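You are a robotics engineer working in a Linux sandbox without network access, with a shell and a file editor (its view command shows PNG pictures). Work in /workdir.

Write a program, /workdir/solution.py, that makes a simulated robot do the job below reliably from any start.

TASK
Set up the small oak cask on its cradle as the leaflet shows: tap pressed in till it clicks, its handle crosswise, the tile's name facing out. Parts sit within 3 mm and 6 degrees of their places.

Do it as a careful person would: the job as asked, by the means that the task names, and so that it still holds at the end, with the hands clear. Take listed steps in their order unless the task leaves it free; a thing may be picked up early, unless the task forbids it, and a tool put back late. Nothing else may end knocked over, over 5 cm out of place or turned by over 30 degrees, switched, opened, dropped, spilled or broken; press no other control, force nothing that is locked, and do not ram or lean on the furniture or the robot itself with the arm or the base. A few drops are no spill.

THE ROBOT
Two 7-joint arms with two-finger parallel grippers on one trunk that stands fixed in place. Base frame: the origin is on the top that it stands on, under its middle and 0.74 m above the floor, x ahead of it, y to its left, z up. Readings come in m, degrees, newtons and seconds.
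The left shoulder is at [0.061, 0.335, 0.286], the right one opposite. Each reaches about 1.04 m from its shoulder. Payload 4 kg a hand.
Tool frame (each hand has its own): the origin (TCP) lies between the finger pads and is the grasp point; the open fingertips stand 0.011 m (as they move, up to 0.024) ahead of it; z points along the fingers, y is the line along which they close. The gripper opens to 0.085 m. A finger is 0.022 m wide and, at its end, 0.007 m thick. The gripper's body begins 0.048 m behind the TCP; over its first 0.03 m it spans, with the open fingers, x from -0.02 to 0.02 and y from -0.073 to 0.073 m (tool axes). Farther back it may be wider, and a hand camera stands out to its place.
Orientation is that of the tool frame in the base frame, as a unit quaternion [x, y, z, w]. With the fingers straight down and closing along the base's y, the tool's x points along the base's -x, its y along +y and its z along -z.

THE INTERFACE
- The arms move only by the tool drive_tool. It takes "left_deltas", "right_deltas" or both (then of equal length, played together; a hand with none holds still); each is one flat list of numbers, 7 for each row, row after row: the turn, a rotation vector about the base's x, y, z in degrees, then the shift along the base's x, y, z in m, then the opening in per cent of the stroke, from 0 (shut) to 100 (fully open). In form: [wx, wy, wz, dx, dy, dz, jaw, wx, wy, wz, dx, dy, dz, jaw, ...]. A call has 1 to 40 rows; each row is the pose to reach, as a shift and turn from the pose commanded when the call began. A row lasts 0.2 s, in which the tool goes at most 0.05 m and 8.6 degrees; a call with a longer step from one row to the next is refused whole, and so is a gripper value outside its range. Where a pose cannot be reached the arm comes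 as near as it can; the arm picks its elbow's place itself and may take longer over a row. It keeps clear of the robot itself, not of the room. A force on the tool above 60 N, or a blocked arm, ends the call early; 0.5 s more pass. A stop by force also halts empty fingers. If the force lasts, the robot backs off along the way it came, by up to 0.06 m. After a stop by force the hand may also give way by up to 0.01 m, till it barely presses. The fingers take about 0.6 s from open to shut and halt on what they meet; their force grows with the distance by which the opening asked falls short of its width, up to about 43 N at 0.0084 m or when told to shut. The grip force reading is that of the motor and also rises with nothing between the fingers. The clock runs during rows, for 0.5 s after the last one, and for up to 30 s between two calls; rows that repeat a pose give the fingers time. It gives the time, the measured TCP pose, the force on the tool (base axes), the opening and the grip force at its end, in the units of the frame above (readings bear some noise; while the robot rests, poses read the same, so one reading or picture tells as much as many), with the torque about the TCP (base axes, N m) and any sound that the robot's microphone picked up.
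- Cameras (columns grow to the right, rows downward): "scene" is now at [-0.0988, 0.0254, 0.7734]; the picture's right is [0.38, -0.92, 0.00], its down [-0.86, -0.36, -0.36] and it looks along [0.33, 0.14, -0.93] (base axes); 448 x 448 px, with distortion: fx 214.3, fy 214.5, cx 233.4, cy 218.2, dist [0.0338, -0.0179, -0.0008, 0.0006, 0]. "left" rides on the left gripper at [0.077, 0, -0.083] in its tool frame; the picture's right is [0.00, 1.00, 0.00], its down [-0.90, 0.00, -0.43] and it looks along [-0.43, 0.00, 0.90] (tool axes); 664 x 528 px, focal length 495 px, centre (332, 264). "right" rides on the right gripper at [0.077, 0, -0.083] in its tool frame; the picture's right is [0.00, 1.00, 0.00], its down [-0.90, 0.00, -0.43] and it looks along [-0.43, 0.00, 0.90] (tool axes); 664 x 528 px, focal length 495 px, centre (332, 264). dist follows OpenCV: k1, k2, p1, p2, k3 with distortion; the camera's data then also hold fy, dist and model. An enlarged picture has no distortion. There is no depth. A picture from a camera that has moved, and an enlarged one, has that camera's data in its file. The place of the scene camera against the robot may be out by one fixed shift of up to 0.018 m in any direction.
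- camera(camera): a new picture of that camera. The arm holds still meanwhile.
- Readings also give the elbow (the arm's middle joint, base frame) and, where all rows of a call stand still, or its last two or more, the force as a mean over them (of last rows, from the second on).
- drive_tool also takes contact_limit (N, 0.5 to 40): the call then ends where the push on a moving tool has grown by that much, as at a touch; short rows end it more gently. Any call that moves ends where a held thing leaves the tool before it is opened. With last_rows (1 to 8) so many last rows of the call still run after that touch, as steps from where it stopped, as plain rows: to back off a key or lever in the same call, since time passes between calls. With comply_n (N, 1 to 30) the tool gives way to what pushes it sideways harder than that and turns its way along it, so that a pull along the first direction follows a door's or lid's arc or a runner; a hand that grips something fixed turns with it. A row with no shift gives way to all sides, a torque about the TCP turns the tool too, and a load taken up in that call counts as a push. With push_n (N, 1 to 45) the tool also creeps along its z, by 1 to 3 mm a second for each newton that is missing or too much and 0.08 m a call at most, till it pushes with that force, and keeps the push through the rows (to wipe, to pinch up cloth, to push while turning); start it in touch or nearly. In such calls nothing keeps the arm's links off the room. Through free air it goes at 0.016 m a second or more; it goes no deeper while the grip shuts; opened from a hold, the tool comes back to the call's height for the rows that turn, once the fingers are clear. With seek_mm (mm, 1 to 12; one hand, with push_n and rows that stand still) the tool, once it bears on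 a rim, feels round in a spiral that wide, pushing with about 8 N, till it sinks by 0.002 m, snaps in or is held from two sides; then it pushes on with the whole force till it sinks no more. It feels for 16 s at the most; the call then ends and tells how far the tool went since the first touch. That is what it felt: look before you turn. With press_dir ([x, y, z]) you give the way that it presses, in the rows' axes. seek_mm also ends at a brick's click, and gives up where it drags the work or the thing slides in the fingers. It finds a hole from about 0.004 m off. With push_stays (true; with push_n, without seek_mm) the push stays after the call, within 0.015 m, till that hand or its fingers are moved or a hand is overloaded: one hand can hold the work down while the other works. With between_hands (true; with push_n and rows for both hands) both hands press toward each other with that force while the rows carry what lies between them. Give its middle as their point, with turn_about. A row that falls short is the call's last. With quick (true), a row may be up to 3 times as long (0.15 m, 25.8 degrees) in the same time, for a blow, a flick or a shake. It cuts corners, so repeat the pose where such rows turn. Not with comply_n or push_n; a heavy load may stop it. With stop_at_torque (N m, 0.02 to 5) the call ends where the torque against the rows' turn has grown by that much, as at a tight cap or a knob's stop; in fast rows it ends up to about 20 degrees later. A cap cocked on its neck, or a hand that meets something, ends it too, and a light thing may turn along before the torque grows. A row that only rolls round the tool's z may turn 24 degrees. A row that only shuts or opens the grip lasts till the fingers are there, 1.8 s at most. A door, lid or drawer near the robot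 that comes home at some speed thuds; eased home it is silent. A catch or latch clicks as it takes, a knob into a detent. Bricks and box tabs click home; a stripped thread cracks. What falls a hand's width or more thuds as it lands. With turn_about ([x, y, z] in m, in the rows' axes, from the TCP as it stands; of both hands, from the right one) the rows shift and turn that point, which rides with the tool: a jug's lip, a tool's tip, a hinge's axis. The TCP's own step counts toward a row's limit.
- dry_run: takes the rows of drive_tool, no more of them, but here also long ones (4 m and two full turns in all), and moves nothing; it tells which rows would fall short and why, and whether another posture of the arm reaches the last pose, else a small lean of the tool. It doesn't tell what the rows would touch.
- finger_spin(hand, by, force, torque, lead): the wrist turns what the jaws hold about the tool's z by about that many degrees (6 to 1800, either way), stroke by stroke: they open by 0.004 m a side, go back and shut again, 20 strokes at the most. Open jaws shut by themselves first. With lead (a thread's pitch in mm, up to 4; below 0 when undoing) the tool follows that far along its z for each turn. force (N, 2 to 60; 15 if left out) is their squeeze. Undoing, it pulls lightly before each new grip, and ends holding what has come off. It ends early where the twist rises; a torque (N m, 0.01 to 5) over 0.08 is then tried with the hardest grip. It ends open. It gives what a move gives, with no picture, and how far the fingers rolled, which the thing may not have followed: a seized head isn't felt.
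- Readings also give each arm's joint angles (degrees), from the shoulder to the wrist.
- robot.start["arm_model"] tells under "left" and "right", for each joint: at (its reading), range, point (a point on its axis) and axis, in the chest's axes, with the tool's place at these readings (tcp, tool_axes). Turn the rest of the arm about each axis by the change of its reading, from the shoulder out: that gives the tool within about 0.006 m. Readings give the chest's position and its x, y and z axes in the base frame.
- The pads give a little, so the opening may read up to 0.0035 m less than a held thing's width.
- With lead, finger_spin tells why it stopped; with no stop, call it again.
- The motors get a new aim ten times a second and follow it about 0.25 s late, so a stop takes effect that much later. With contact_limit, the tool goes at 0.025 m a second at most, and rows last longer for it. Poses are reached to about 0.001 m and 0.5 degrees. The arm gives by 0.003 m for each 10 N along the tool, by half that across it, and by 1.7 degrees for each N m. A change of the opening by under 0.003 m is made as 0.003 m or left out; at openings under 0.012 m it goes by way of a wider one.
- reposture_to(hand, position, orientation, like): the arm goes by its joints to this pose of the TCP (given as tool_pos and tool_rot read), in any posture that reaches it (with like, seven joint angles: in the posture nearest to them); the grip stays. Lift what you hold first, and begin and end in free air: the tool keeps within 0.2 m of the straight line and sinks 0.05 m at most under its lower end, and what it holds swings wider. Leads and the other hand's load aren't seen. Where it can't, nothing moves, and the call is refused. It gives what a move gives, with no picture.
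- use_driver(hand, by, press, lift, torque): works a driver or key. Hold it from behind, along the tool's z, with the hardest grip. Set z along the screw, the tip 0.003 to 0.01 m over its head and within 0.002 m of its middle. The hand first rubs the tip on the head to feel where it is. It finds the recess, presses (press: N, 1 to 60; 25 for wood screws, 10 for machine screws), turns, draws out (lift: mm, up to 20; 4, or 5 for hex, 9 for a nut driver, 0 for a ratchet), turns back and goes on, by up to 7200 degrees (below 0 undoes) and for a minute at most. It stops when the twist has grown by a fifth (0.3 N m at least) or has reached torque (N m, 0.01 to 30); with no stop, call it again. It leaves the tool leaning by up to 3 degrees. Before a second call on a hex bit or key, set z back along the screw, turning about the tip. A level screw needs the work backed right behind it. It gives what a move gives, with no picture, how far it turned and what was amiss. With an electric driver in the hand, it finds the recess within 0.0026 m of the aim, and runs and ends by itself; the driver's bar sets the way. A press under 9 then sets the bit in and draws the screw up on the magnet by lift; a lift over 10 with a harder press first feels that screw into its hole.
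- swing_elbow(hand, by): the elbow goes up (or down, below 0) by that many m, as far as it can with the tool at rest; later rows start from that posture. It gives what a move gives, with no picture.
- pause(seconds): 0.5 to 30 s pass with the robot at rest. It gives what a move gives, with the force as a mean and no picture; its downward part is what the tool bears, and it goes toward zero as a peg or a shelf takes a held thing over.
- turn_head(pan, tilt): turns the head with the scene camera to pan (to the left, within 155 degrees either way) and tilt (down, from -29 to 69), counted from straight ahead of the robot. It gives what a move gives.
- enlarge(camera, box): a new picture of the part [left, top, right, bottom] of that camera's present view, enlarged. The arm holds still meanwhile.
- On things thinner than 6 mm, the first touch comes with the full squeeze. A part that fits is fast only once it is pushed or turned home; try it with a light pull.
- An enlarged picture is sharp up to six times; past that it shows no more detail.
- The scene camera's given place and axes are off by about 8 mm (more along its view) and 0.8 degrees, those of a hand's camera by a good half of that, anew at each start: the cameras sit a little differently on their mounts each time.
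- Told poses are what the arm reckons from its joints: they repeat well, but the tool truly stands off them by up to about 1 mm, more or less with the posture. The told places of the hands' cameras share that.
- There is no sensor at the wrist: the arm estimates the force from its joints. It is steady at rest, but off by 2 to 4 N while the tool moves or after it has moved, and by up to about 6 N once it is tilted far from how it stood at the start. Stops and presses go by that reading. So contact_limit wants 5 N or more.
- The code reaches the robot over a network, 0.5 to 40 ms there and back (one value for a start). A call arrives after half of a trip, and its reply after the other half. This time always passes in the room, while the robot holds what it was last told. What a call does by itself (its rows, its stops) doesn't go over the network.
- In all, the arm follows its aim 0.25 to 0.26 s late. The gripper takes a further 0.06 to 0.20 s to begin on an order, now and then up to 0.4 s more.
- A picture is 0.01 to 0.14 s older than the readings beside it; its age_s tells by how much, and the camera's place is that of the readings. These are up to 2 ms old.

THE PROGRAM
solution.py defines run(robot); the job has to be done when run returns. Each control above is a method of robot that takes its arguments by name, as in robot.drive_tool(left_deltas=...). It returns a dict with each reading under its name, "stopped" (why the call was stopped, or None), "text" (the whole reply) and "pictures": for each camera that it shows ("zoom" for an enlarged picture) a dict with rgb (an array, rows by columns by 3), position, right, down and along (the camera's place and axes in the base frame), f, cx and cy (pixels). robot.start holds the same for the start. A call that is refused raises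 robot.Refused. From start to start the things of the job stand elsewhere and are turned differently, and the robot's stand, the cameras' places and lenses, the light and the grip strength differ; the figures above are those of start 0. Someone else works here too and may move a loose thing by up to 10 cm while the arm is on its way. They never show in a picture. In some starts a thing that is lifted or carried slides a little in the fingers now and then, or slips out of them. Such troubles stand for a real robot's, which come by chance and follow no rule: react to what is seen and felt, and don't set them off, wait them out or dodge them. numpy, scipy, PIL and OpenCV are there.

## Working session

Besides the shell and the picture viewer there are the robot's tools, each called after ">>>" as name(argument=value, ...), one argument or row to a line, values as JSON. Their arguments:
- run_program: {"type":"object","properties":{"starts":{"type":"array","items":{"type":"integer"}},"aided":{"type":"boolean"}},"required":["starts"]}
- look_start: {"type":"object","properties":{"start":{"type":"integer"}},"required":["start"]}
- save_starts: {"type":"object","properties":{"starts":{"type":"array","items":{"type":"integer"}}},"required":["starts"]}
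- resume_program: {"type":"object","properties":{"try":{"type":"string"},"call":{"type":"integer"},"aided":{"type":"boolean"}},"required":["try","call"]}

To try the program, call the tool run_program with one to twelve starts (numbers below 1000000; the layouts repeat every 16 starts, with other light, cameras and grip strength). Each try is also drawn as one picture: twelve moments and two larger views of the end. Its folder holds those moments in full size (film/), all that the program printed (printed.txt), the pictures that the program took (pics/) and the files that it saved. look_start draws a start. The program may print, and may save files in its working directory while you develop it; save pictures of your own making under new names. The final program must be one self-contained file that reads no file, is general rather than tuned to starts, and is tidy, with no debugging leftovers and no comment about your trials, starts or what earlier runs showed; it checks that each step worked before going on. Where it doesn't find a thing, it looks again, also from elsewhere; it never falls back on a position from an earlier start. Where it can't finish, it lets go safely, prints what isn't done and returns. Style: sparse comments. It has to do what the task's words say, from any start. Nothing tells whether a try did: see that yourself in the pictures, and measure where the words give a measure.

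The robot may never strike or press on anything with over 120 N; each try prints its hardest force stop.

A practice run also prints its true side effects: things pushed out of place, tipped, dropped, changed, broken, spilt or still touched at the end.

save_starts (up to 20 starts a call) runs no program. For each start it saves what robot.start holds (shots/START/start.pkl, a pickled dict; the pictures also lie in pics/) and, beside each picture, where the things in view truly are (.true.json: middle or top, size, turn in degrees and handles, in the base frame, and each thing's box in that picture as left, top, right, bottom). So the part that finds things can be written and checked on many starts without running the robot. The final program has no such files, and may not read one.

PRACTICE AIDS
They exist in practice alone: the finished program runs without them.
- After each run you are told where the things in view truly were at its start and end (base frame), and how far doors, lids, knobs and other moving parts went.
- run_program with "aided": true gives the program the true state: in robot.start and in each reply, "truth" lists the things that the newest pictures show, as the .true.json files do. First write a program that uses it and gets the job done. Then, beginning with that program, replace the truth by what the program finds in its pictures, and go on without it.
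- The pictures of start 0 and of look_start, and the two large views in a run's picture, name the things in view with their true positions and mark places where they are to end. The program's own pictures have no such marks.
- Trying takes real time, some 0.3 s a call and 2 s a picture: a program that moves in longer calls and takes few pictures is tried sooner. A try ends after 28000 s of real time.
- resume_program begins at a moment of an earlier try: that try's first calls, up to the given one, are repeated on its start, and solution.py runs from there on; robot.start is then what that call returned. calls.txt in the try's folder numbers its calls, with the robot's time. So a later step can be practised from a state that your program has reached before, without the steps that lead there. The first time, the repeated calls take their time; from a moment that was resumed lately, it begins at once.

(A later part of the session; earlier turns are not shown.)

```bash
cd /workdir && cat dev/models.py dev/dims1.json dev/dimfit.py dev/xlib.py dev/kin.py dev/e4.py dev/e5.py
```

```text
D0=dict(cx0=-60.5,cx1=100.5,cy0=-94,cy1=161,cz=11,ring_y=117,ring_o=28.6,ring_i=24,ring_z=14,slot_x=87,slot_ox=9.8,slot_oy=34.7,slot_ix=4.8,slot_iy=29.2,slot_z=23.5,
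 ck_x=55,ck_y0=35.5,ck_y1=49.3,ck_z=82.5,ck_i=48,bar_x=5.5,bar_z=39.5,axis_z=117,sad_r=59,
 k_l=80,k_r0=62,k_r1=52,k_ri=45,k_head=64,h0=23.6,h1=32.2,h2=65,h3=75.4,hoop=0.6,k_bung=10.6,k_tap=7.6,k_tapz=-28,
 cup_r0=22,cup_r1=27,cup_ri=23.5,cup_h=30,cup_rb=19.5,cup_b=4,
 t_w=12,t_b0=-12,t_b1=12,t_top=12,t_bot=-12,t_hole=5.6,t_r0=10,t_r1=9,t_x1=42,t_x2=46,t_rc=11,t_x3=51,t_rs=7.2,t_x4=64,t_x5=69,t_rt=5.2,t_sp=5,t_spz=-28,
 h_w=19,h_t=5,h_wt=15,h_z3=44,h_z2=40,h_z1=32,h_z0=24,h_wb=9,h_r=4.8,h_rt=3.5,h_zt=4,
 b_r=13.5,b_h=34,b_z1=22,b_z0=16,b_rs=10,b_rt=8,b_zt=5,b_hole=3.8,
 p_h=39,p_rt=4.5,p_z2=36,p_r=6.5,p_z1=23,p_z0=18,p_rs=3.2,p_rb=2,p_zt=3,
 f_w=11,f_t=6.5,f_tip=11,f_l=37.5,f_gap=0,f_tip0=24,
 tl=28,tt=4,th=40)
def cradle(d):
    s=Shape(5)
    s.box((d['cx0'],d['cx1']),(d['cy0'],d['cy1']),(0,d['cz']))
    s.box((d['slot_x']-d['slot_ox'],d['slot_x']+d['slot_ox']),(-d['slot_oy'],d['slot_oy']),(d['cz'],d['slot_z']),edges='hs')
    s.spacing=3
    s.box((d['slot_x']-d['slot_ix'],d['slot_x']+d['slot_ix']),(-d['slot_iy'],d['slot_iy']),(d['cz'],d['slot_z']+.01),hollow=True,edges='h')
    ring=shift(0,d['ring_y']*MM,0)
    s.arc(ring,d['ring_o'],d['ring_z']); s.arc(ring,d['ring_i'],d['ring_z'])
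    s.spacing=5
    for sg in (1,-1):
        y=sorted((sg*d['ck_y0'],sg*d['ck_y1']))
        s.box((-d['ck_x'],d['ck_x']),y,(d['cz'],d['ck_z']),edges='s')
        for e in (1,-1):
            s.path((e*d['ck_i'],y[0],d['ck_z']),(e*d['ck_x'],y[0],d['ck_z']),(e*d['ck_x'],y[1],d['ck_z']),(e*d['ck_i'],y[1],d['ck_z']))
    at=shift(0,0,d['axis_z']*MM)@ALONG_Y
    s.lathe([(d['sad_r'],-60),(d['sad_r'],60)],at=at,hollow=True)
    for y in (d['ck_y0'],d['ck_y1'],-d['ck_y0'],-d['ck_y1']): s.arc(at,d['sad_r'],y,128,232)
    s.box((-d['bar_x'],d['bar_x']),(-d['ck_y0'],d['ck_y0']),(d['cz'],d['bar_z']),edges='h')
    return s.finish()
def cask(d):
    s=Shape(5)
    r=lambda y: d['k_r0']-(d['k_r0']-d['k_r1'])*(y/d['k_l'])**2
    s.lathe([(r(y),y) for y in np.linspace(-d['k_l'],d['k_l'],11)],(0,10),ALONG_Y)
    for k in range(4):
        for sg in (1,-1): s.arc(ALONG_Y,r(d[f'h{k}'])+d['hoop'],sg*d[f'h{k}'])
    s.lathe([(d['k_ri'],d['k_head']),(d['k_ri'],d['k_l']+.01)],(0,1),ALONG_Y,True)
    s.lathe([(d['k_ri'],-d['k_l']-.01),(d['k_ri'],-d['k_head'])],(0,1),ALONG_Y,True)
    s.spacing=1.5
    s.arc(np.eye(4),d['k_bung'],d['k_r0']-0.4)
    s.arc(shift(0,0,d['k_tapz']*MM)@ALONG_Y,d['k_tap'],d['k_head'])
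    return s.finish()
def holder(l):
    def f(d):
        s=Shape(5); s.box((-l/2,l/2),(-35,35),(0,24)); return s.finish()
    return f
def tile(d):
    s=Shape(2); s.box((-d['tl'],d['tl']),(-d['tt'],d['tt']),(0,d['th'])); return s.finish()
def cup(d):
    s=Shape(3); s.lathe([(d['cup_r0'],0),(d['cup_r1'],d['cup_h'])],(0,1)); s.lathe([(d['cup_rb'],d['cup_b']),(d['cup_ri'],d['cup_h']+.01)],(0,1),hollow=True); return s.finish()
def tap(d):
    s=Shape(2); s.box((d['t_b0'],d['t_b1']),(-d['t_w'],d['t_w']),(d['t_bot'],d['t_top']))
    s.lathe([(d['t_r0'],d['t_b1']),(d['t_r1'],d['t_x1']),(d['t_rc'],d['t_x2']),(d['t_rc'],d['t_x3']),(d['t_rs'],d['t_x3']+.01),(d['t_rs'],d['t_x4']),(d['t_rt'],d['t_x5'])],(3,6),ALONG_X)
    s.lathe([(d['t_sp'],d['t_spz']),(d['t_sp'],d['t_bot'])],(0,))
    s.spacing=1.2; s.arc(np.eye(4),d['t_hole'],d['t_top'])
    return s.finish()
def handle(d):
    s=Shape(2)
    o=[(d['h_wb'],d['h_z0']),(d['h_w'],d['h_z1']),(d['h_w'],d['h_z2']),(d['h_wt'],d['h_z3'])]
    s.prism(o+[(-a,b) for a,b in o[::-1]],-d['h_t'],d['h_t'],ALONG_X)
    s.lathe([(d['h_rt'],0),(d['h_r'],d['h_zt']),(d['h_r'],d['h_z0'])],(0,))
    return s.finish()
def bung(d):
    s=Shape(2); s.lathe([(d['b_rt'],0),(d['b_rs'],d['b_zt']),(d['b_rs'],d['b_z0']),(d['b_r'],d['b_z1']),(d['b_r'],d['b_h'])],(0,3,4))
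    s.spacing=1.2; s.arc(np.eye(4),d['b_hole'],d['b_h']); return s.finish()
def peg(d):
    s=Shape(1.2); s.lathe([(d['p_rb'],0),(d['p_rs'],d['p_zt']),(d['p_rs'],d['p_z0']),(d['p_r'],d['p_z1']),(d['p_r'],d['p_z2']),(d['p_rt'],d['p_h'])],(0,5)); return s.finish()
MAKE=dict(cradle=cradle,cask=cask,tap_holder=holder(210),tile_holder=holder(150),tile=tile,cup=cup,tap=tap,handle=handle,bung=bung,peg=peg)
D0.update(f_w=11,f_t=6.7,f_pad=1.4,f_tip=11,f_l=37.5,f_gap=0,f_r=5,f_rise=13,f_mid=0)
def tipz(d,w):
    c=lambda w: np.sqrt(57**2-(w/2-5)**2)
    u=(c(w)-c(85))/(c(0)-c(85))
    return d['f_rise']*u+d['f_mid']*4*u*(1-u)
def make_fingers(d,width):
    w=width/MM; s=Shape(1.5); z=d['f_tip']+tipz(d,w); a=d['f_w']; r=d['f_r']
    for sg in (1,-1):
        y0=sg*(w/2+d['f_gap']); y1=y0+sg*d['f_pad']; y2=y0+sg*d['f_t']
        s.path((a,y1,z-r),(a,y1,z-d['f_l']),(a,y2,z-d['f_l']),(a,y2,z-r))
        s.path((a-0.3*r,y0,z-0.3*r),(a-0.3*r,y2,z-0.3*r))
        if w>30:
            s.path((a-r,y0,z),(r-a,y0,z))
            s.path((-a,y0,z-r),(-a,y0,z-30))
        s.box((-a,a),sorted((y0,y2)),(z-d['f_l'],z-3),edges='')
        s.box((-a+3,a-3),sorted((y0,y2)),(z-d['f_l'],z),edges='')
        s.box((-7,7),sorted((y0+sg*3,y0+sg*16)),(z-70,z-13),edges='')
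    s.finish(); s.low=np.array([-0.012,-0.065,-0.06]); s.high=np.array([0.012,0.065,0.026])
    return s
DD=dict(D0)
def fingers(width): return make_fingers(DD,width)
{"cx0": -60.5, "cx1": 101.57355274072111, "cy0": -94, "cy1": 159.73128695984036, "cz": 10.767673465515102, "ring_y": 116.2738379119181, "ring_o": 28.15366850341616, "ring_i": 24.41602743131732, "ring_z": 15.749349910455944, "slot_x": 88.03688520921703, "slot_ox": 9.887744206832993, "slot_oy": 35.82783587099339, "slot_ix": 4.8123682604357025, "slot_iy": 29.005866000935537, "slot_z": 23.933487280270693, "ck_x": 55.9464210389565, "ck_y0": 35.89354139826408, "ck_y1": 50.05098721542264, "ck_z": 83.12044868382492, "ck_i": 47.99999999999936, "bar_x": 5.256936960628314, "bar_z": 40.79830989289036, "axis_z": 118.33656367493948, "sad_r": 59.873502571900005, "k_l": 80, "k_r0": 62.07066372711398, "k_r1": 51.9145948086498, "k_ri": 44.772655683483386, "k_head": 65.57253600727644, "h0": 21.916503003988066, "h1": 32.06299324236614, "h2": 61.880387669171064, "h3": 75.05199910108865, "hoop": 0.30791181190204336, "k_bung": 11.003606984944872, "k_tap": 7.1072041238865316, "k_tapz": -26.799233655603153, "cup_r0": 22.33768061879654, "cup_r1": 28.016162677390675, "cup_ri": 24.307189603913987, "cup_h": 30, "cup_rb": 19.521775589044108, "cup_b": 5.562195893417298, "t_w": 11.735453770682268, "t_b0": -12, "t_b1": 12.540842490394448, "t_top": 11.442699879992373, "t_bot": -12, "t_hole": 5.469646741089397, "t_r0": 10.204332998450306, "t_r1": 9.197183560170423, "t_x1": 42.1964486489536, "t_x2": 46.77897245181739, "t_rc": 10.913049188371902, "t_x3": 50.87049204567468, "t_rs": 7.373405123796311, "t_x4": 64.73199157131114, "t_x5": 68.93275256417645, "t_rt": 5.573938611245106, "t_sp": 5.0, "t_spz": -28.0, "h_w": 18.963387666552883, "h_t": 5.0056098601795425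, "h_wt": 15.038205275896637, "h_z3": 44, "h_z2": 39.85612728800587, "h_z1": 29.948664254431755, "h_z0": 21.958256338431777, "h_wb": 7.884423473179611, "h_r": 5.8306191961094935, "h_rt": 3.5, "h_zt": 3.9999999999997033, "b_r": 13.598333129309507, "b_h": 34, "b_z1": 23.28332650375295, "b_z0": 16.13463753264644, "b_rs": 10.759960108783801, "b_rt": 8.0, "b_zt": 5.000000000000027, "b_hole": 4.349584727176121, "p_h": 39, "p_rt": 4.011692397204303, "p_z2": 36.034309182560335, "p_r": 6.335073397621886, "p_z1": 23.94466280771706, "p_z0": 19.65176839178327, "p_rs": 3.914665837207029, "p_rb": 2.0, "p_zt": 3.00000000000112, "f_w": 10.959006300459047, "f_t": 6.601625546236695, "f_tip": 11.127804670068311, "f_l": 37.46433794378761, "f_gap": 0.06854997117171178, "f_tip0": 24.0, "tl": 28.165081348185673, "tt": 4.1173901820985535, "th": 40, "f_pad": 1.5139578274978032, "f_r": 4.692027871189016, "f_rise": 11.576624573217249, "f_mid": -0.2842706176754636}import pickle,glob,json,os,sys
for f in ['src/00_geom.py','src/10_shape.py','dev/models.py','src/30_fit.py']: exec(open(f).read())
np.set_printoptions(precision=2,suppress=True,linewidth=200)
if os.path.exists('dev/dims.json'): DD.update(json.load(open('dev/dims.json')))
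def truthpose(name,t):
    x,y,z=t['centre']; yaw=t['yaw']
    if name=='cradle': return flat(x,y,yaw-90)@shift(-0.020,-0.0335,0)
    if name=='cask': return flat(x,y,yaw-180,z)
    if name=='tap': return flat(x,y,yaw+90,0.036)@shift(-0.0285,0,0)
    if name.endswith('holder'): return flat(x,y,yaw)
    return flat(x,y,yaw,t['foot_top_z'][0])
NAMES=dict(cradle='cask cradle',cask='small oak cask',tap='wooden tap',handle='tap handle',bung='cask bung',peg='vent peg',tile='name tile',cup='drip cup',tap_holder='tap holder',tile_holder='tile holder')
def draw(view,bodies,sc=1):
    im=cv2.resize(view.rgb,None,fx=sc,fy=sc,interpolation=cv2.INTER_CUBIC)[...,::-1].copy()
    for b in bodies:
        P,uv,n=view.outline(b,[o for o in bodies])
        if len(uv)==0: continue
        off,cl=view.edges_near(uv,n,3)
        for q,o,c in zip(uv,off,cl):
            col=(0,255,0) if abs(o)<0.7 and c>0.1 else (0,255,255) if abs(o)<1.3 and c>.1 else (0,0,255)
            cv2.circle(im,tuple(np.round(((q+0.5)*sc-0.5)*16).astype(int)),16,col,-1,cv2.LINE_AA,4)
    return im
def sheet(ims,cols,out):
    H=max(i.shape[0] for i in ims);W=max(i.shape[1] for i in ims); rows=(len(ims)+cols-1)//cols
    g=np.zeros((rows*H,cols*W,3),np.uint8)
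    for k,i in enumerate(ims):
        r,c=divmod(k,cols); g[r*H:r*H+i.shape[0],c*W:c*W+i.shape[1]]=i
    cv2.imwrite(out,g)
def dimfit(pairs,free,others,keys,reaches,dsig=2.0):
    """pairs: (view, body); bodies have .make(d)"""
    col={b:slice(6*i,6*i+6) for i,b in enumerate(free)}; n0=6*len(col); size=n0+len(keys)
    allb={b for _,b in pairs}
    for reach in reaches:
        for b in allb: b.shape=b.make(DD)
        alt={}
        for b in allb:
            P0=b.shape.edges(np.array([.1,.2,.3]))[0]
            for k in keys:
                if k.split('_')[0] not in b.prefix and k not in b.prefix: continue
                for e in (1e-3,-1e-3):
                    s=b.make({**DD,k:DD[k]+e}); P1=s.edges(np.array([.1,.2,.3]))[0]
                    if P1.shape==P0.shape: alt[b,k]=(s,e); break
        H=np.zeros((size,size)); g=np.zeros(size)
        for b,c in col.items():
            H[c,c]+=np.diag(b.sigma**-2); g[c]+=untwist(inv(b.T)@b.prior)/b.sigma**2
        for i,k in enumerate(keys): H[n0+i,n0+i]+=dsig**-2; g[n0+i]+=(D0[k]-DD[k])/dsig**2
        E=[]
        for v,b in pairs:
            m=match(v,b,others(v),reach)
            if m is None: continue
            e,jb,jc=linearise(v,b,*m[:3]); w=m[3]/(1+(e/(0.35*reach))**2)**2
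            J=np.zeros((len(e),size))
            for what,sl in ((b,jb),(v.mount,jc),(v.slack,jc*(not b.hand))):
                if what in col: J[:,col[what]]=sl
            eye=inv(v.seen(b))[:3,3]; Pall=b.shape.edges(eye)[0]; idx=cKDTree(Pall).query(m[0])[1]
            for i,k in enumerate(keys):
                if (b,k) in alt:
                    s,eps=alt[b,k]; P1=s.edges(eye)[0]
                    if P1.shape==Pall.shape: J[:,n0+i]=((P1[idx]-Pall[idx])/eps*jb[:,:3]).sum(1)
            H+=J.T@(J*w[:,None]); g+=J.T@(w*e); E.append(np.abs(e[m[3]>0.1]))
        st=np.linalg.solve(H,g)
        for b,c in col.items(): b.T=b.T@twist(st[c])
        for i,k in enumerate(keys): DD[k]+=st[n0+i]
        print('reach',reach,'median err',np.median(np.concatenate(E)))
    for b in allb: b.shape=b.make(DD)
    sd=np.sqrt(np.diag(np.linalg.inv(H)))[n0:]
    print(', '.join(f'{k}={DD[k]:.2f}({s:.2f})' for k,s in zip(keys,sd)))
PRE=dict(cradle=['cx0','cx1','cy0','cy1','cz','ring','slot','ck','bar','axis','sad'],cask=['k','h0','h1','h2','h3','hoop'],cup=['cup'],tap=['t'],handle=['h'],bung=['b'],peg=['p'],tile=['tl','tt','th'],tap_holder=[],tile_holder=[])
def mkbody(n,T,sig):
    b=Body(MAKE[n](DD),T,sig); b.make=MAKE[n]; b.prefix=PRE[n]; b.name=n; return b
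def mkview(p,hand,mount,w):
    v=View(p,hand,mount,w); v.fingers.make=lambda d,w=w: make_fingers(d,w); v.fingers.prefix=['f']; return v
def vec(T):
    v=untwist(T); return np.r_[v[:3]*1e3,np.degrees(v[3:])]
import json, pickle
import numpy as np
from scipy.spatial.transform import Rotation as Rot
CAM_P=np.array([0.077,0,-0.083])
_a=np.radians(25.5)
CAM_R=np.array([[0,1,0],[-np.cos(_a),0,-np.sin(_a)],[-np.sin(_a),0,np.cos(_a)]]).T
def unit(v):
    v=np.array(v,float); return v/np.linalg.norm(v)
def frame(z,x):
    z=unit(z); x=np.array(x,float); x=unit(x-z*(x@z)); return np.column_stack([x,np.cross(z,x),z])
def Rz(d): return Rot.from_euler('z',d,degrees=True).as_matrix()
def Ry(d): return Rot.from_euler('y',d,degrees=True).as_matrix()
def Rx(d): return Rot.from_euler('x',d,degrees=True).as_matrix()
DOWN=np.diag([-1.,1,-1])
def view(target,dist,az,el):
    """camera looks along azimuth az, el degrees below the horizontal"""
    Rc=Rz(az)@Ry(el)@np.array([[0,1,0],[0,0,1],[1,0,0]]).T
    R=Rc@CAM_R.T
    pc=np.array(target)-dist*Rc[:,2]
    return pc-R@CAM_P,R
class X:
    def __init__(s,robot):
        s.r=robot; s.last=dict(robot.start); s.jaw={'left':100,'right':100}; s.truth={}; s.n=0; s.up(robot.start)
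    def up(s,r):
        s.last.update({k:v for k,v in r.items() if k!='pictures'})
        t=r.get('truth')
        if t:
            if isinstance(t,dict): t=t.get('things',t)
            try:
                for x in t: s.truth[x['name']]=x
            except Exception as e: print('truth?',str(t)[:600])
        return r
    def pose(s,h): return np.array(s.last[h+'_tool_pos']),Rot.from_quat(s.last[h+'_tool_rot']).as_matrix()
    def rows(s,h,p,R,jaw,step=0.04,turn=8,n=None):
        p0,R0=s.pose(h); w=Rot.from_matrix(R@R0.T).as_rotvec(degrees=True); d=np.array(p)-p0
        n=n or int(max(1,np.ceil(np.linalg.norm(d)/step),np.ceil(np.linalg.norm(w)/turn)))
        return [[*(w*k/n),*(d*k/n),jaw] for k in range(1,n+1)]
    def move(s,h,p,R=None,jaw=None,step=0.04,turn=8,hold=1,**kw):
        if R is None: R=s.pose(h)[1]
        if jaw is not None: s.jaw[h]=jaw
        rows=s.rows(h,p,R,s.jaw[h],step,turn); rows+= [rows[-1]]*hold
        r=s.up(s.r.drive_tool(**{h+'_deltas':[float(x) for q in rows for x in q]},**kw))
        q,Q=s.pose(h)
        print('move',h,np.round(p,4),'err',np.round((q-p)*1e3,1),round(np.degrees(Rot.from_matrix(Q@R.T).magnitude()),2),'F',r[h+'_ft_force'],'w',r[h+'_grip_width'],r['stopped'],'J',r[h+'_joint angles'],list(r['pictures']))
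        return r
    def pic(s,h,box=None):
        r=s.up(s.r.camera(camera=h) if box is None else s.r.enlarge(camera=h,box=box))
        p=dict(r['pictures'][h if box is None else 'zoom']); 
        if h!='scene': p['tool']=s.pose(h); p['hand']=h; p['width']=s.last[h+'_grip_width']
        p['truth']=dict(s.truth)
        pickle.dump(p,open(f'p{s.n:03d}.pkl','wb')); s.n+=1
        return p
class Kin:
    def __init__(s,start,h):
        m=start['arm_model'][h]
        C=np.array(start['chest axes']).T; o=np.array(start['chest position'])
        s.at=np.array(m['at']); s.lo,s.hi=np.array(m['range']).T
        s.pt=np.array(m['point'])@C.T+o; s.ax=np.array(m['axis'])@C.T; s.ax/=np.linalg.norm(s.ax,axis=1)[:,None]
        s.tcp=C@m['tcp']+o; s.R=Rot.from_matrix(C@np.array(m['tool_axes']).T).as_matrix()
        s.K=np.array([np.cross(np.eye(3),a) for a in s.ax]); s.K2=s.K@s.K
    def fk(s,q):
        a=np.radians(q-s.at); E=np.eye(3)+np.sin(a)[:,None,None]*s.K+(1-np.cos(a))[:,None,None]*s.K2
        R=np.eye(3); t=np.zeros(3); P=np.empty((7,3)); A=np.empty((7,3))
        for i in range(7):
            P[i]=R@s.pt[i]+t; A[i]=R@s.ax[i]; R=R@E[i]; t=P[i]-R@s.pt[i]
        return R@s.tcp+t,R@s.R,P,A
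    def ik(s,p,R,q,margin=3,it=60):
        q=np.array(q,float)
        for _ in range(it):
            t,Q,P,A=s.fk(q)
            e=np.r_[p-t,0.3*Rot.from_matrix(R@Q.T).as_rotvec()]
            if np.linalg.norm(e)<2e-4: return q
            J=np.vstack([np.cross(A,t-P).T,0.3*A.T])
            for _ in range(2):
                d=np.degrees(J.T@np.linalg.solve(J@J.T+1e-4*np.eye(6),e))
                d*=min(1,20/np.abs(d).max())
                out=((q+d>s.hi-margin)&(q>s.hi-margin-.1))|((q+d<s.lo+margin)&(q<s.lo+margin+.1))
                if not out.any(): break
                J[:,out]=0
            q=np.clip(q+d,s.lo+margin,s.hi-margin)
        return None
def run(robot):
    x=X(robot); T=x.truth; k=Kin(robot.start,'right')
    c=np.array(T['small oak cask']['centre']); a=Rz(T['small oak cask']['yaw']-180)@[0,1,0]
    def st():
        x.pic('left'); t=T['small oak cask']; print('   cask',t['centre'],t['yaw'],t['tilt'],'chock',T['cask chock']['centre'],T['cask chock']['yaw'],x.last['right_torque'],x.last['right_finger_force'])
    x.move('left',*view(c+[0,-0.04,0.05],0.42,-160,35))
    z=Rz(15)@a; R=frame(z,np.cross(z,[0,0,1]))
    tip=c-0.069*a+[0,0,0.049]; p=tip-0.024*z
    pre=p-0.05*z+[0,0,0.1]
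    q=k.ik(pre,R,[20,70,-5,125,-75,90,110]); print(q)
    r=x.up(robot.reposture_to(hand='right',position=pre.tolist(),orientation=Rot.from_matrix(R).as_quat().tolist(),like=q.tolist()))
    x.move('right',p-0.04*z,R,jaw=22,hold=3)
    x.move('right',p+0.01*a,R,step=0.002,contact_limit=5); st()
    p=x.pose('right')[0]-0.0005*a
    r=x.move('right',p,R,jaw=0,hold=5); st()
    for dz in (0.02,0.03,0.04,0.05,0.06,0.08):
        r=x.move('right',p+[0,0,dz],R,step=0.003,hold=3); st()
    x.pic('right')
    x.up(robot.pause(seconds=5)); st()
def run(robot):
    x=X(robot); T=x.truth
    c=np.array(T['tap holder']['centre'])
    for d,az,el,off in [(0.45,-30,88,0),(0.3,-30,70,0),(0.2,-30,65,0),(0.2,-100,65,0),(0.3,-110,88,0),(0.42,-170,80,0),(0.2,-170,65,0),(0.28,-170,45,0),(0.3,-230,70,0.1),(0.3,-230,70,-0.1)]:
        x.move('left',*view(c+Rz(az)@[0,off,0],d,az,el)); x.pic('left')
    x.move('left',[0.35,0.6,0.25],Rz(-160)@DOWN)
    for j in (70,45,20,0):
        x.move('left',x.pose('left')[0],jaw=j,hold=4); x.pic('left')
    c=np.array(T['cask cradle']['centre']); c[2]=0.02
    x.move('right',[0.3,0.0,0.3],Rz(-60)@DOWN)
    for d,az,el,off in [(0.45,-60,88,0),(0.3,-60,70,0),(0.3,-130,70,0),(0.42,-180,88,0),(0.25,-180,65,0),(0.3,-240,65,0.1),(0.3,-240,65,-0.1)]:
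        x.move('right',*view(c+Rz(az)@[0,off,0],d,az,el)); x.pic('right')
    c=np.array(T['tile holder']['centre'])
    for d,az,el,off in [(0.3,-240,85,0),(0.18,-240,65,0),(0.18,-170,65,0),(0.4,-170,80,0)]:
        x.move('right',*view(c+Rz(az)@[0,off,0],d,az,el)); x.pic('right')
```

```bash
cd /workdir && ls start0/pics shots/1 shots/1/pics runs/008_start1 runs/008_start1/pics | head -120; cat dev/mont.py dev/crop.py dev/t9.py; cat shots/1/pics/*scene*.true.json | head -c 3000
```

```text
runs/008_start1:
calls.txt
film
film.png
p000.pkl
p001.pkl
p002.pkl
p003.pkl
p004.pkl
p005.pkl
p006.pkl
p007.pkl
p008.pkl
p009.pkl
p010.pkl
p011.pkl
p012.pkl
p013.pkl
p014.pkl
p015.pkl
p016.pkl
p017.pkl
p018.pkl
p019.pkl
p020.pkl
p021.pkl
p022.pkl
p023.pkl
p024.pkl
pics
printed.txt
solution.py

runs/008_start1/pics:
000_left.json
000_left.png
000_right.json
000_right.png
000_scene.json
000_scene.png
002_left.json
002_left.png
004_left.json
004_left.png
006_left.json
006_left.png
009_left.json
009_left.png
011_left.json
011_left.png
013_left.json
013_left.png
016_left.json
016_left.png
018_left.json
018_left.png
020_left.json
020_left.png
023_left.json
023_left.png
026_left.json
026_left.png
029_left.json
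029_left.png
031_left.json
031_left.png
033_left.json
033_left.png
037_right.json
037_right.png
039_right.json
039_right.png
042_right.json
042_right.png
044_right.json
044_right.png
046_right.json
046_right.png
049_right.json
049_right.png
051_right.json
051_right.png
053_right.json
053_right.png
056_right.json
056_right.png
058_right.json
058_right.png
060_right.json
060_right.png

shots/1:
pics
start.pkl

shots/1/pics:
000_left.json
000_left.png
000_left.true.json
000_right.json
000_right.png
000_right.true.json
000_scene.json
000_scene.png
000_scene.true.json

start0/pics:
000_left.json
000_left.png
000_right.json
000_right.png
000_scene.json
000_scene.png
import sys,cv2,numpy as np
out=sys.argv[1]; cols=int(sys.argv[2]); sc=float(sys.argv[3]); fs=sys.argv[4:]
ims=[cv2.imread(f) for f in fs]
ims=[cv2.resize(i,None,fx=sc,fy=sc,interpolation=cv2.INTER_AREA if sc<1 else cv2.INTER_CUBIC) for i in ims]
H=max(i.shape[0] for i in ims);W=max(i.shape[1] for i in ims)
rows=(len(ims)+cols-1)//cols
g=np.zeros((rows*H,cols*W,3),np.uint8)
for k,i in enumerate(ims):
    r,c=divmod(k,cols); g[r*H:r*H+i.shape[0],c*W:c*W+i.shape[1]]=i
    cv2.putText(g,'/'.join(fs[k].replace('/pics','').split('/')[-2:])[:-4],(c*W+3,r*H+14),0,0.45,(0,255,255),1)
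cv2.imwrite(out,g)
import sys,cv2
f,x0,y0,x1,y1,s=sys.argv[1],*map(int,sys.argv[2:7])
im=cv2.imread(f)[y0:y1,x0:x1]; im=cv2.resize(im,None,fx=s,fy=s,interpolation=cv2.INTER_CUBIC)
im=(255*(im/255.)**0.6).astype('uint8')
cv2.imwrite('dev/c.png',im)
exec(open('dev/dimfit.py').read())
pairs=[];free=[];oth={};VV=[];MM_={};fp=[];BB={}
for run in ('008_start1','008_start3'):
  ps=[pickle.load(open(f,'rb')) for f in sorted(glob.glob(f'runs/{run}/p*.pkl'))]
  tr=ps[-1]['truth']
  B=BB[run]={n:mkbody(n,truthpose(n,tr[NAMES[n]]),(2,2,0.05,.05,.05,1) if n in('cradle','cup','tap_holder','tile_holder') else (2,2,.5,2,2,1)) for n in NAMES}
  free+=B.values()
  for h in ('left','right'):
    M=MM_[run,h]=Body(None,np.eye(4),(3,3,3,.3,.3,.3))
    Vall=[mkview(p,h,M,p['width']) for p in ps if p['hand']==h]
    V=[v for v,p in zip(Vall,[p for p in ps if p['hand']==h]) if p['width']>0.08]
    use=[B[n] for n in ('cradle','tap_holder','tile_holder','cask','cup')]
    fit([(v,b) for v in V for b in use],[M],B.values(),(16,12,8,5))
    fit([(v,b) for v in V for b in B.values()],[M,*B.values(),*[v.slack for v in V]],B.values(),(5,3,3,2))
    pairs+=[(v,b) for v in V for b in B.values()]; free+=[M,*[v.slack for v in V]]
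    for v in Vall: oth[v]=list(B.values())
    fp+=[(v,v.fingers) for v in Vall]; VV.append(Vall)
    print(run,h,vec(M.T))
fk=[k for k in D0 if k.startswith('f_')]
dimfit(fp,[],lambda v:(),fk,(8,6,5,4,3))
keys=[k for k in D0 if k not in ('k_l','cx0','cy0','cup_h','h_z3','b_h','p_h','th','t_b0','t_bot')]
dimfit(pairs+fp,free+[b for _,b in fp],lambda v:oth[v],keys,(3,3,2,2,2))
for k,m in MM_.items(): print(k,vec(m.T))
for run in BB:
    for n,b in BB[run].items(): print(n,vec(inv(b.prior)@b.T))
for v,b in fp[::3]: print(vec(b.T))
ims=[draw(v,[v.fingers],1.4)[420:] for v in (VV[0][0],VV[1][0],VV[2][0],VV[3][0],*VV[2][-4:])]
sheet(ims,2,'dev/m.png')
json.dump(DD,open('dev/dims1.json','w'))
{"time_s": 0.0, "things": [{"name": "cask cradle", "centre": [0.356, 0.202, 0.042], "size": [0.255, 0.162, 0.083], "yaw": 90.0, "tilt": 0, "foot_top_z": [0.0, 0.083], "box": [164, 230, 293, 323]}, {"name": "name tile", "centre": [0.147, -0.108, 0.034], "size": [0.056, 0.008, 0.04], "yaw": 58.0, "tilt": 0, "foot_top_z": [0.014, 0.054], "box": [43, 278, 73, 295]}, {"name": "drip cup", "centre": [0.377, -0.094, 0.015], "size": [0.054, 0.054, 0.03], "yaw": 62.0, "tilt": 0, "foot_top_z": [0.0, 0.03], "box": [115, 332, 144, 362]}, {"name": "small oak cask", "centre": [0.159, 0.125, 0.074], "size": [0.124, 0.124, 0.16], "yaw": -167.0, "tilt": 90, "foot_top_z": [0.012, 0.136], "box": [106, 193, 184, 267]}, {"name": "tap handle", "centre": [0.324, 0.578, 0.032], "size": [0.01, 0.038, 0.044], "yaw": 110.0, "tilt": 0, "foot_top_z": [0.01, 0.054], "box": [313, 186, 328, 200]}, {"name": "cask bung", "centre": [0.305, 0.629, 0.031], "size": [0.027, 0.027, 0.034], "yaw": 110.0, "tilt": 0, "foot_top_z": [0.014, 0.048], "box": [321, 178, 331, 191]}, {"name": "vent peg", "centre": [0.187, -0.045, 0.033], "size":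 [0.013, 0.013, 0.039], "yaw": 58.0, "tilt": 0, "foot_top_z": [0.013, 0.052], "box": [90, 275, 97, 288]}, {"name": "wooden tap", "centre": [0.352, 0.5, 0.028], "size": [0.024, 0.04, 0.081], "yaw": -160.0, "tilt": 88, "foot_top_z": [0.006, 0.049], "box": [303, 198, 319, 222]}, {"name": "tap holder", "centre": [0.33, 0.559, 0.012], "size": [0.21, 0.07, 0.024], "yaw": 110.0, "tilt": 0, "foot_top_z": [0.0, 0.024], "box": [291, 181, 340, 234]}, {"name": "cask chock", "centre": [0.159, 0.125, 0.02], "size": [0.14, 0.112, 0.039], "yaw": 103.0, "tilt": 0, "foot_top_z": [0.0, 0.039], "box": [112, 237, 184, 278]}, {"name": "tile holder", "centre": [0.163, -0.083, 0.012], "size": [0.15, 0.07, 0.024], "yaw": 58.0, "tilt": 0, "foot_top_z": [0.0, 0.024], "box": [37, 274, 111, 314]}]}
```

View /workdir/dev/ov0.png

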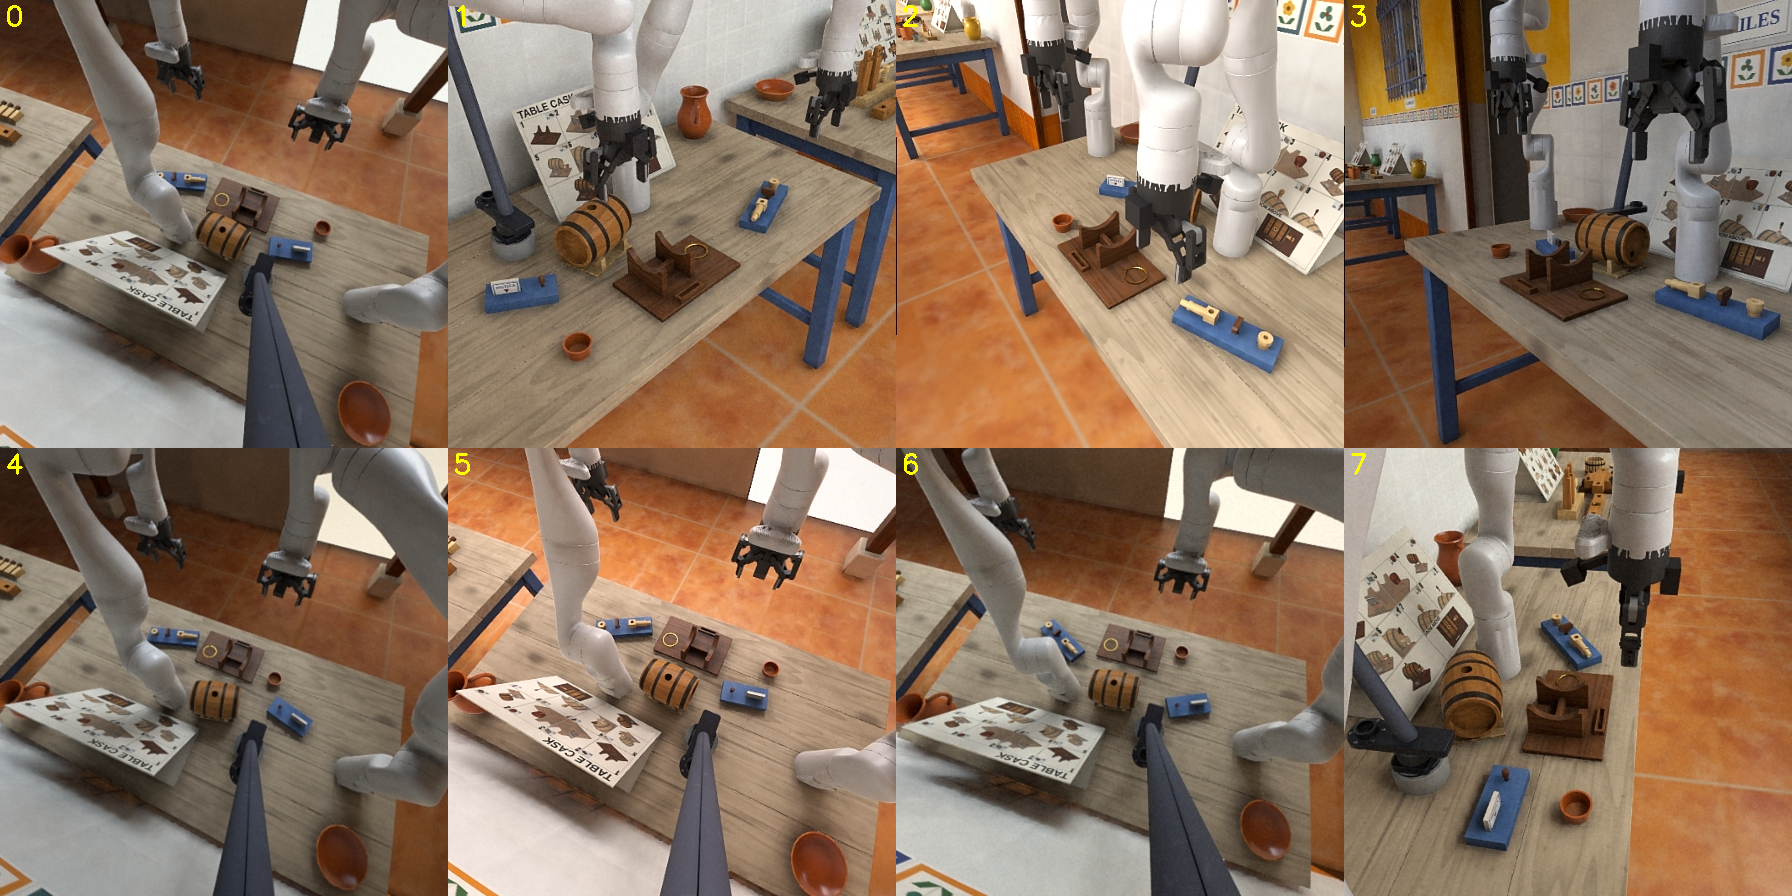

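View /workdir/dev/m2.png

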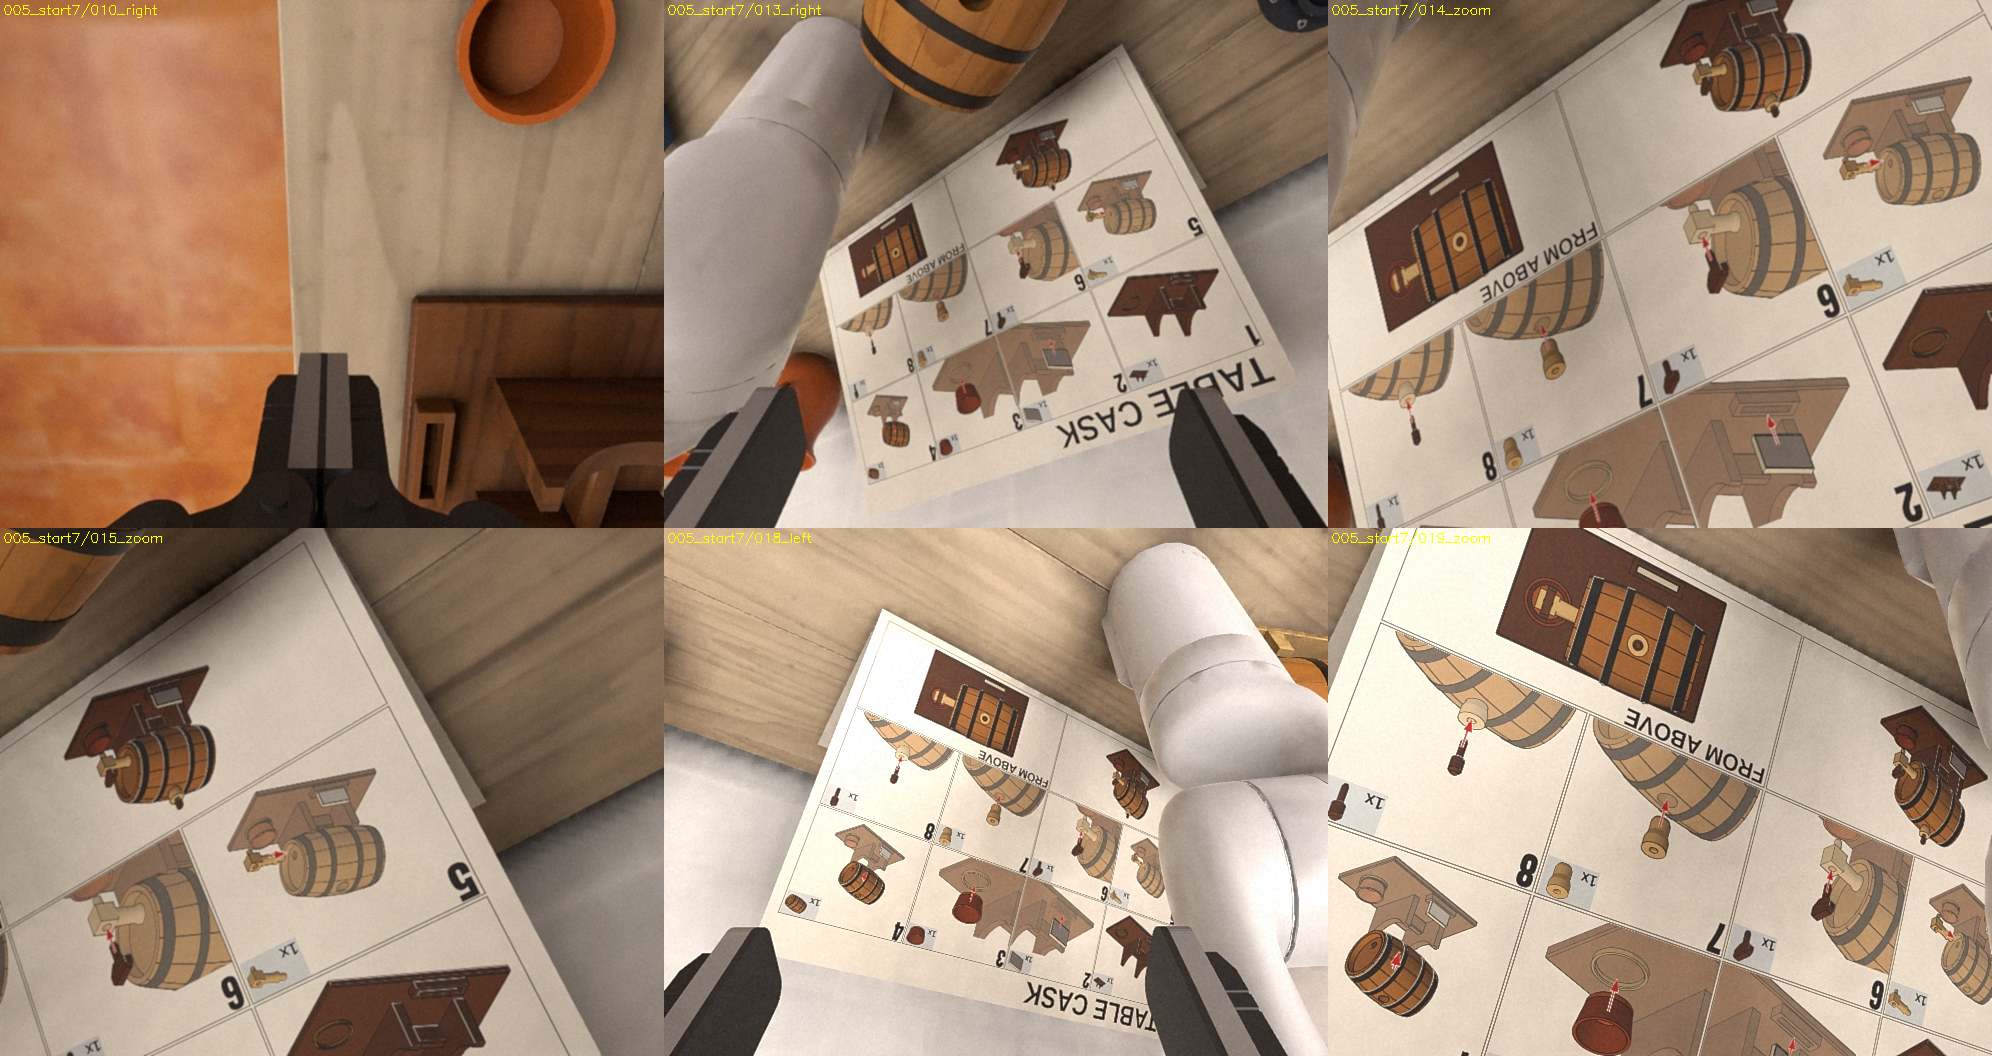

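```bash
cd /workdir && python3 dev/mont.py dev/m.png 4 0.75 runs/008_start1/pics/{002,004,006,013,016,018}_left.png runs/008_start1/pics/{037,039,042,044,046,053,056,058,060}_right.png runs/008_start1/pics/000_right.png; python3 - <<'E'
import pickle,numpy as np
s=pickle.load(open('shots/1/start.pkl','rb'))
print(s.keys()); print(s['arm_model']['right'])
for i in range(16):
    import json,glob
    T={}
    for f in glob.glob(f'shots/{i}/pics/*.true.json'):
        for t in json.load(open(f))['things']: T[t['name']]=t
    g=lambda n:(T[n]['centre'][:2],T[n]['yaw']) if n in T else None
    s=pickle.load(open(f'shots/{i}/start.pkl','rb'))
    print(i,'cradle',g('cask cradle'),'cask',g('small oak cask'),'tileh',g('tile holder'),'cup',g('drip cup'),'taph',g('tap holder'),'L',s['left_tool_pos'],'R',s['right_tool_pos'], s.get('head pan, tilt'))
E
```

```text
dict_keys(['stopped', 'text', 'time', 'left_tool_pos', 'left_tool_rot', 'left_ft_force', 'left_torque', 'left_grip_width', 'left_finger_force', 'left_joint angles', 'left_elbow', 'right_tool_pos', 'right_tool_rot', 'right_ft_force', 'right_torque', 'right_grip_width', 'right_finger_force', 'right_joint angles', 'right_elbow', 'chest position', 'chest axes', 'pictures', 'arm_model'])
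{'at': [49.79, 24.91, -0.41, 71.49, 0.16, 83.6, 129.83], 'range': [[-175.0, 175.0], [-126.0, 126.0], [-175.0, 175.0], [2.0, 145.0], [-175.0, 175.0], [-117.0, 117.0], [-175.0, 175.0]], 'point': [[0.06, -0.33, -0.1283], [0.0641, -0.3335, 0.0], [0.1262, -0.2699, 0.1908], [0.1785, -0.1982, 0.3817], [0.3062, -0.035, 0.3585], [0.3735, 0.046, 0.3467], [0.3734, 0.0461, 0.1792]], 'axis': [[0.0, 0.0, 1.0], [-0.7637, 0.6456, 0.0], [-0.2719, -0.3217, -0.907], [-0.7679, 0.6406, 0.003], [-0.6364, -0.7633, 0.1114], [-0.7681, 0.6404, 0.0001], [0.0001, -0.0001, 1.0]], 'slides': [False, False, False, False, False, False, False], 'tcp': [0.3733, 0.0461, 0.0372], 'tool_axes': [[-1.0, -0.0002, 0.0001], [-0.0002, 1.0, 0.0001], [-0.0001, 0.0001, -1.0]]}
0 cradle ([0.256, 0.152], 90.0) cask ([0.086, 0.16], 174.0) tileh ([0.148, -0.073], 103.0) cup ([0.268, -0.156], 95.0) taph ([0.249, 0.429], 107.0) L [0.429, 0.4365, 0.2776] R [0.3767, 0.0058, 0.292] [22.6, 68.8]
1 cradle ([0.356, 0.202], 90.0) cask ([0.159, 0.125], -167.0) tileh ([0.163, -0.083], 58.0) cup ([0.377, -0.094], 62.0) taph ([0.33, 0.559], 110.0) L [0.4418, 0.6082, 0.2616] R [0.3733, 0.0462, 0.3227] None
2 cradle ([0.356, 0.202], 90.0) cask ([0.132, 0.156], -147.0) tileh ([0.142, -0.042], 127.0) cup ([0.385, 0.01], 82.0) taph ([0.274, 0.518], 111.0) L [0.4349, 0.4962, 0.2821] R [0.3739, 0.0327, 0.348] None
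3 cradle ([0.356, 0.202], 90.0) cask ([0.164, 0.154], -173.0) tileh ([0.21, -0.035], 73.0) cup ([0.34, -0.105], 111.0) taph ([0.198, 0.472], 96.0) L [0.4179, 0.5365, 0.3067] R [0.3727, 0.051, 0.3419] None
4 cradle ([0.306, 0.202], 90.0) cask ([0.094, 0.163], -166.0) tileh ([0.157, -0.095], 76.0) cup ([0.272, -0.001], 127.0) taph ([0.289, 0.459], 107.0) L [0.4113, 0.4742, 0.2877] R [0.3693, 0.0708, 0.3339] [23.0, 64.1]
5 cradle ([0.306, 0.152], 90.0) cask ([0.111, 0.157], 177.0) tileh ([0.192, -0.079], 101.0) cup ([0.315, -0.133], 68.0) taph ([0.262, 0.418], 119.0) L [0.4967, 0.5602, 0.2635] R [0.3756, 0.0251, 0.3257] [23.5, 66.8]
6 cradle ([0.306, 0.152], 90.0) cask ([0.095, 0.15], -175.0) tileh ([0.13, -0.113], 114.0) cup ([0.332, -0.048], 128.0) taph ([0.247, 0.436], 61.0) L [0.4451, 0.607, 0.2599] R [0.3746, 0.0344, 0.2825] [17.4, 66.9]
7 cradle ([0.256, 0.202], 90.0) cask ([0.053, 0.16], -159.0) tileh ([0.168, -0.053], 88.0) cup ([0.304, -0.044], 69.0) taph ([0.21, 0.45], 127.0) L [0.3961, 0.4857, 0.3087] R [0.3747, 0.033, 0.33] None
8 cradle ([0.256, 0.103], 90.0) cask ([0.061, 0.172], -158.0) tileh ([0.137, -0.162], 74.0) cup ([0.297, -0.136], 106.0) taph ([0.286, 0.387], 128.0) L [0.4952, 0.4522, 0.3545] R [0.3759, -0.0137, 0.255] None
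9 cradle ([0.306, 0.152], 90.0) cask ([0.078, 0.157], -178.0) tileh ([0.115, -0.069], 86.0) cup ([0.36, -0.033], 127.0) taph ([0.308, 0.474], 115.0) L [0.41, 0.525, 0.3129] R [0.3757, 0.0278, 0.2645] [26.5, 67.0]
10 cradle ([0.306, 0.153], 90.0) cask ([0.103, 0.151], -163.0) tileh ([0.137, -0.145], 110.0) cup ([0.351, -0.119], 103.0) taph ([0.273, 0.418], 125.0) L [0.4151, 0.4692, 0.3215] R [0.3759, -0.0148, 0.3161] None
11 cradle ([0.306, 0.252], 90.0) cask ([0.135, 0.167], 174.0) tileh None cup ([0.24, -0.05], 96.0) taph ([0.274, 0.583], 109.0) L [0.2096, 0.7813, 0.2838] R [0.4526, 0.08, 0.3083] None
12 cradle ([0.306, 0.152], 90.0) cask ([0.124, 0.184], 177.0) tileh ([0.193, -0.136], 115.0) cup ([0.38, -0.083], 124.0) taph ([0.263, 0.469], 59.0) L [0.3971, 0.3707, 0.2875] R [0.3752, 0.0265, 0.3302] None
13 cradle ([0.306, 0.153], 90.0) cask ([0.072, 0.163], -176.0) tileh ([0.132, -0.078], 67.0) cup ([0.377, -0.094], 102.0) taph ([0.284, 0.42], 95.0) L [0.4281, 0.4581, 0.2789] R [0.3765, 0.0147, 0.3255] [23.3, 65.9]
14 cradle ([0.306, 0.153], 90.0) cask ([0.121, 0.162], 162.0) tileh ([0.109, -0.096], 84.0) cup ([0.347, -0.029], 117.0) taph ([0.242, 0.447], 111.0) L [0.4293, 0.4305, 0.347] R [0.3763, 0.0101, 0.309] None
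15 cradle ([0.306, 0.252], 90.0) cask ([0.11, 0.17], 158.0) tileh ([0.129, -0.04], 95.0) cup ([0.225, 0.01], 67.0) taph ([0.313, 0.516], 70.0) L [0.4074, 0.6267, 0.3473] R [0.3757, 0.0146, 0.3527] None
```

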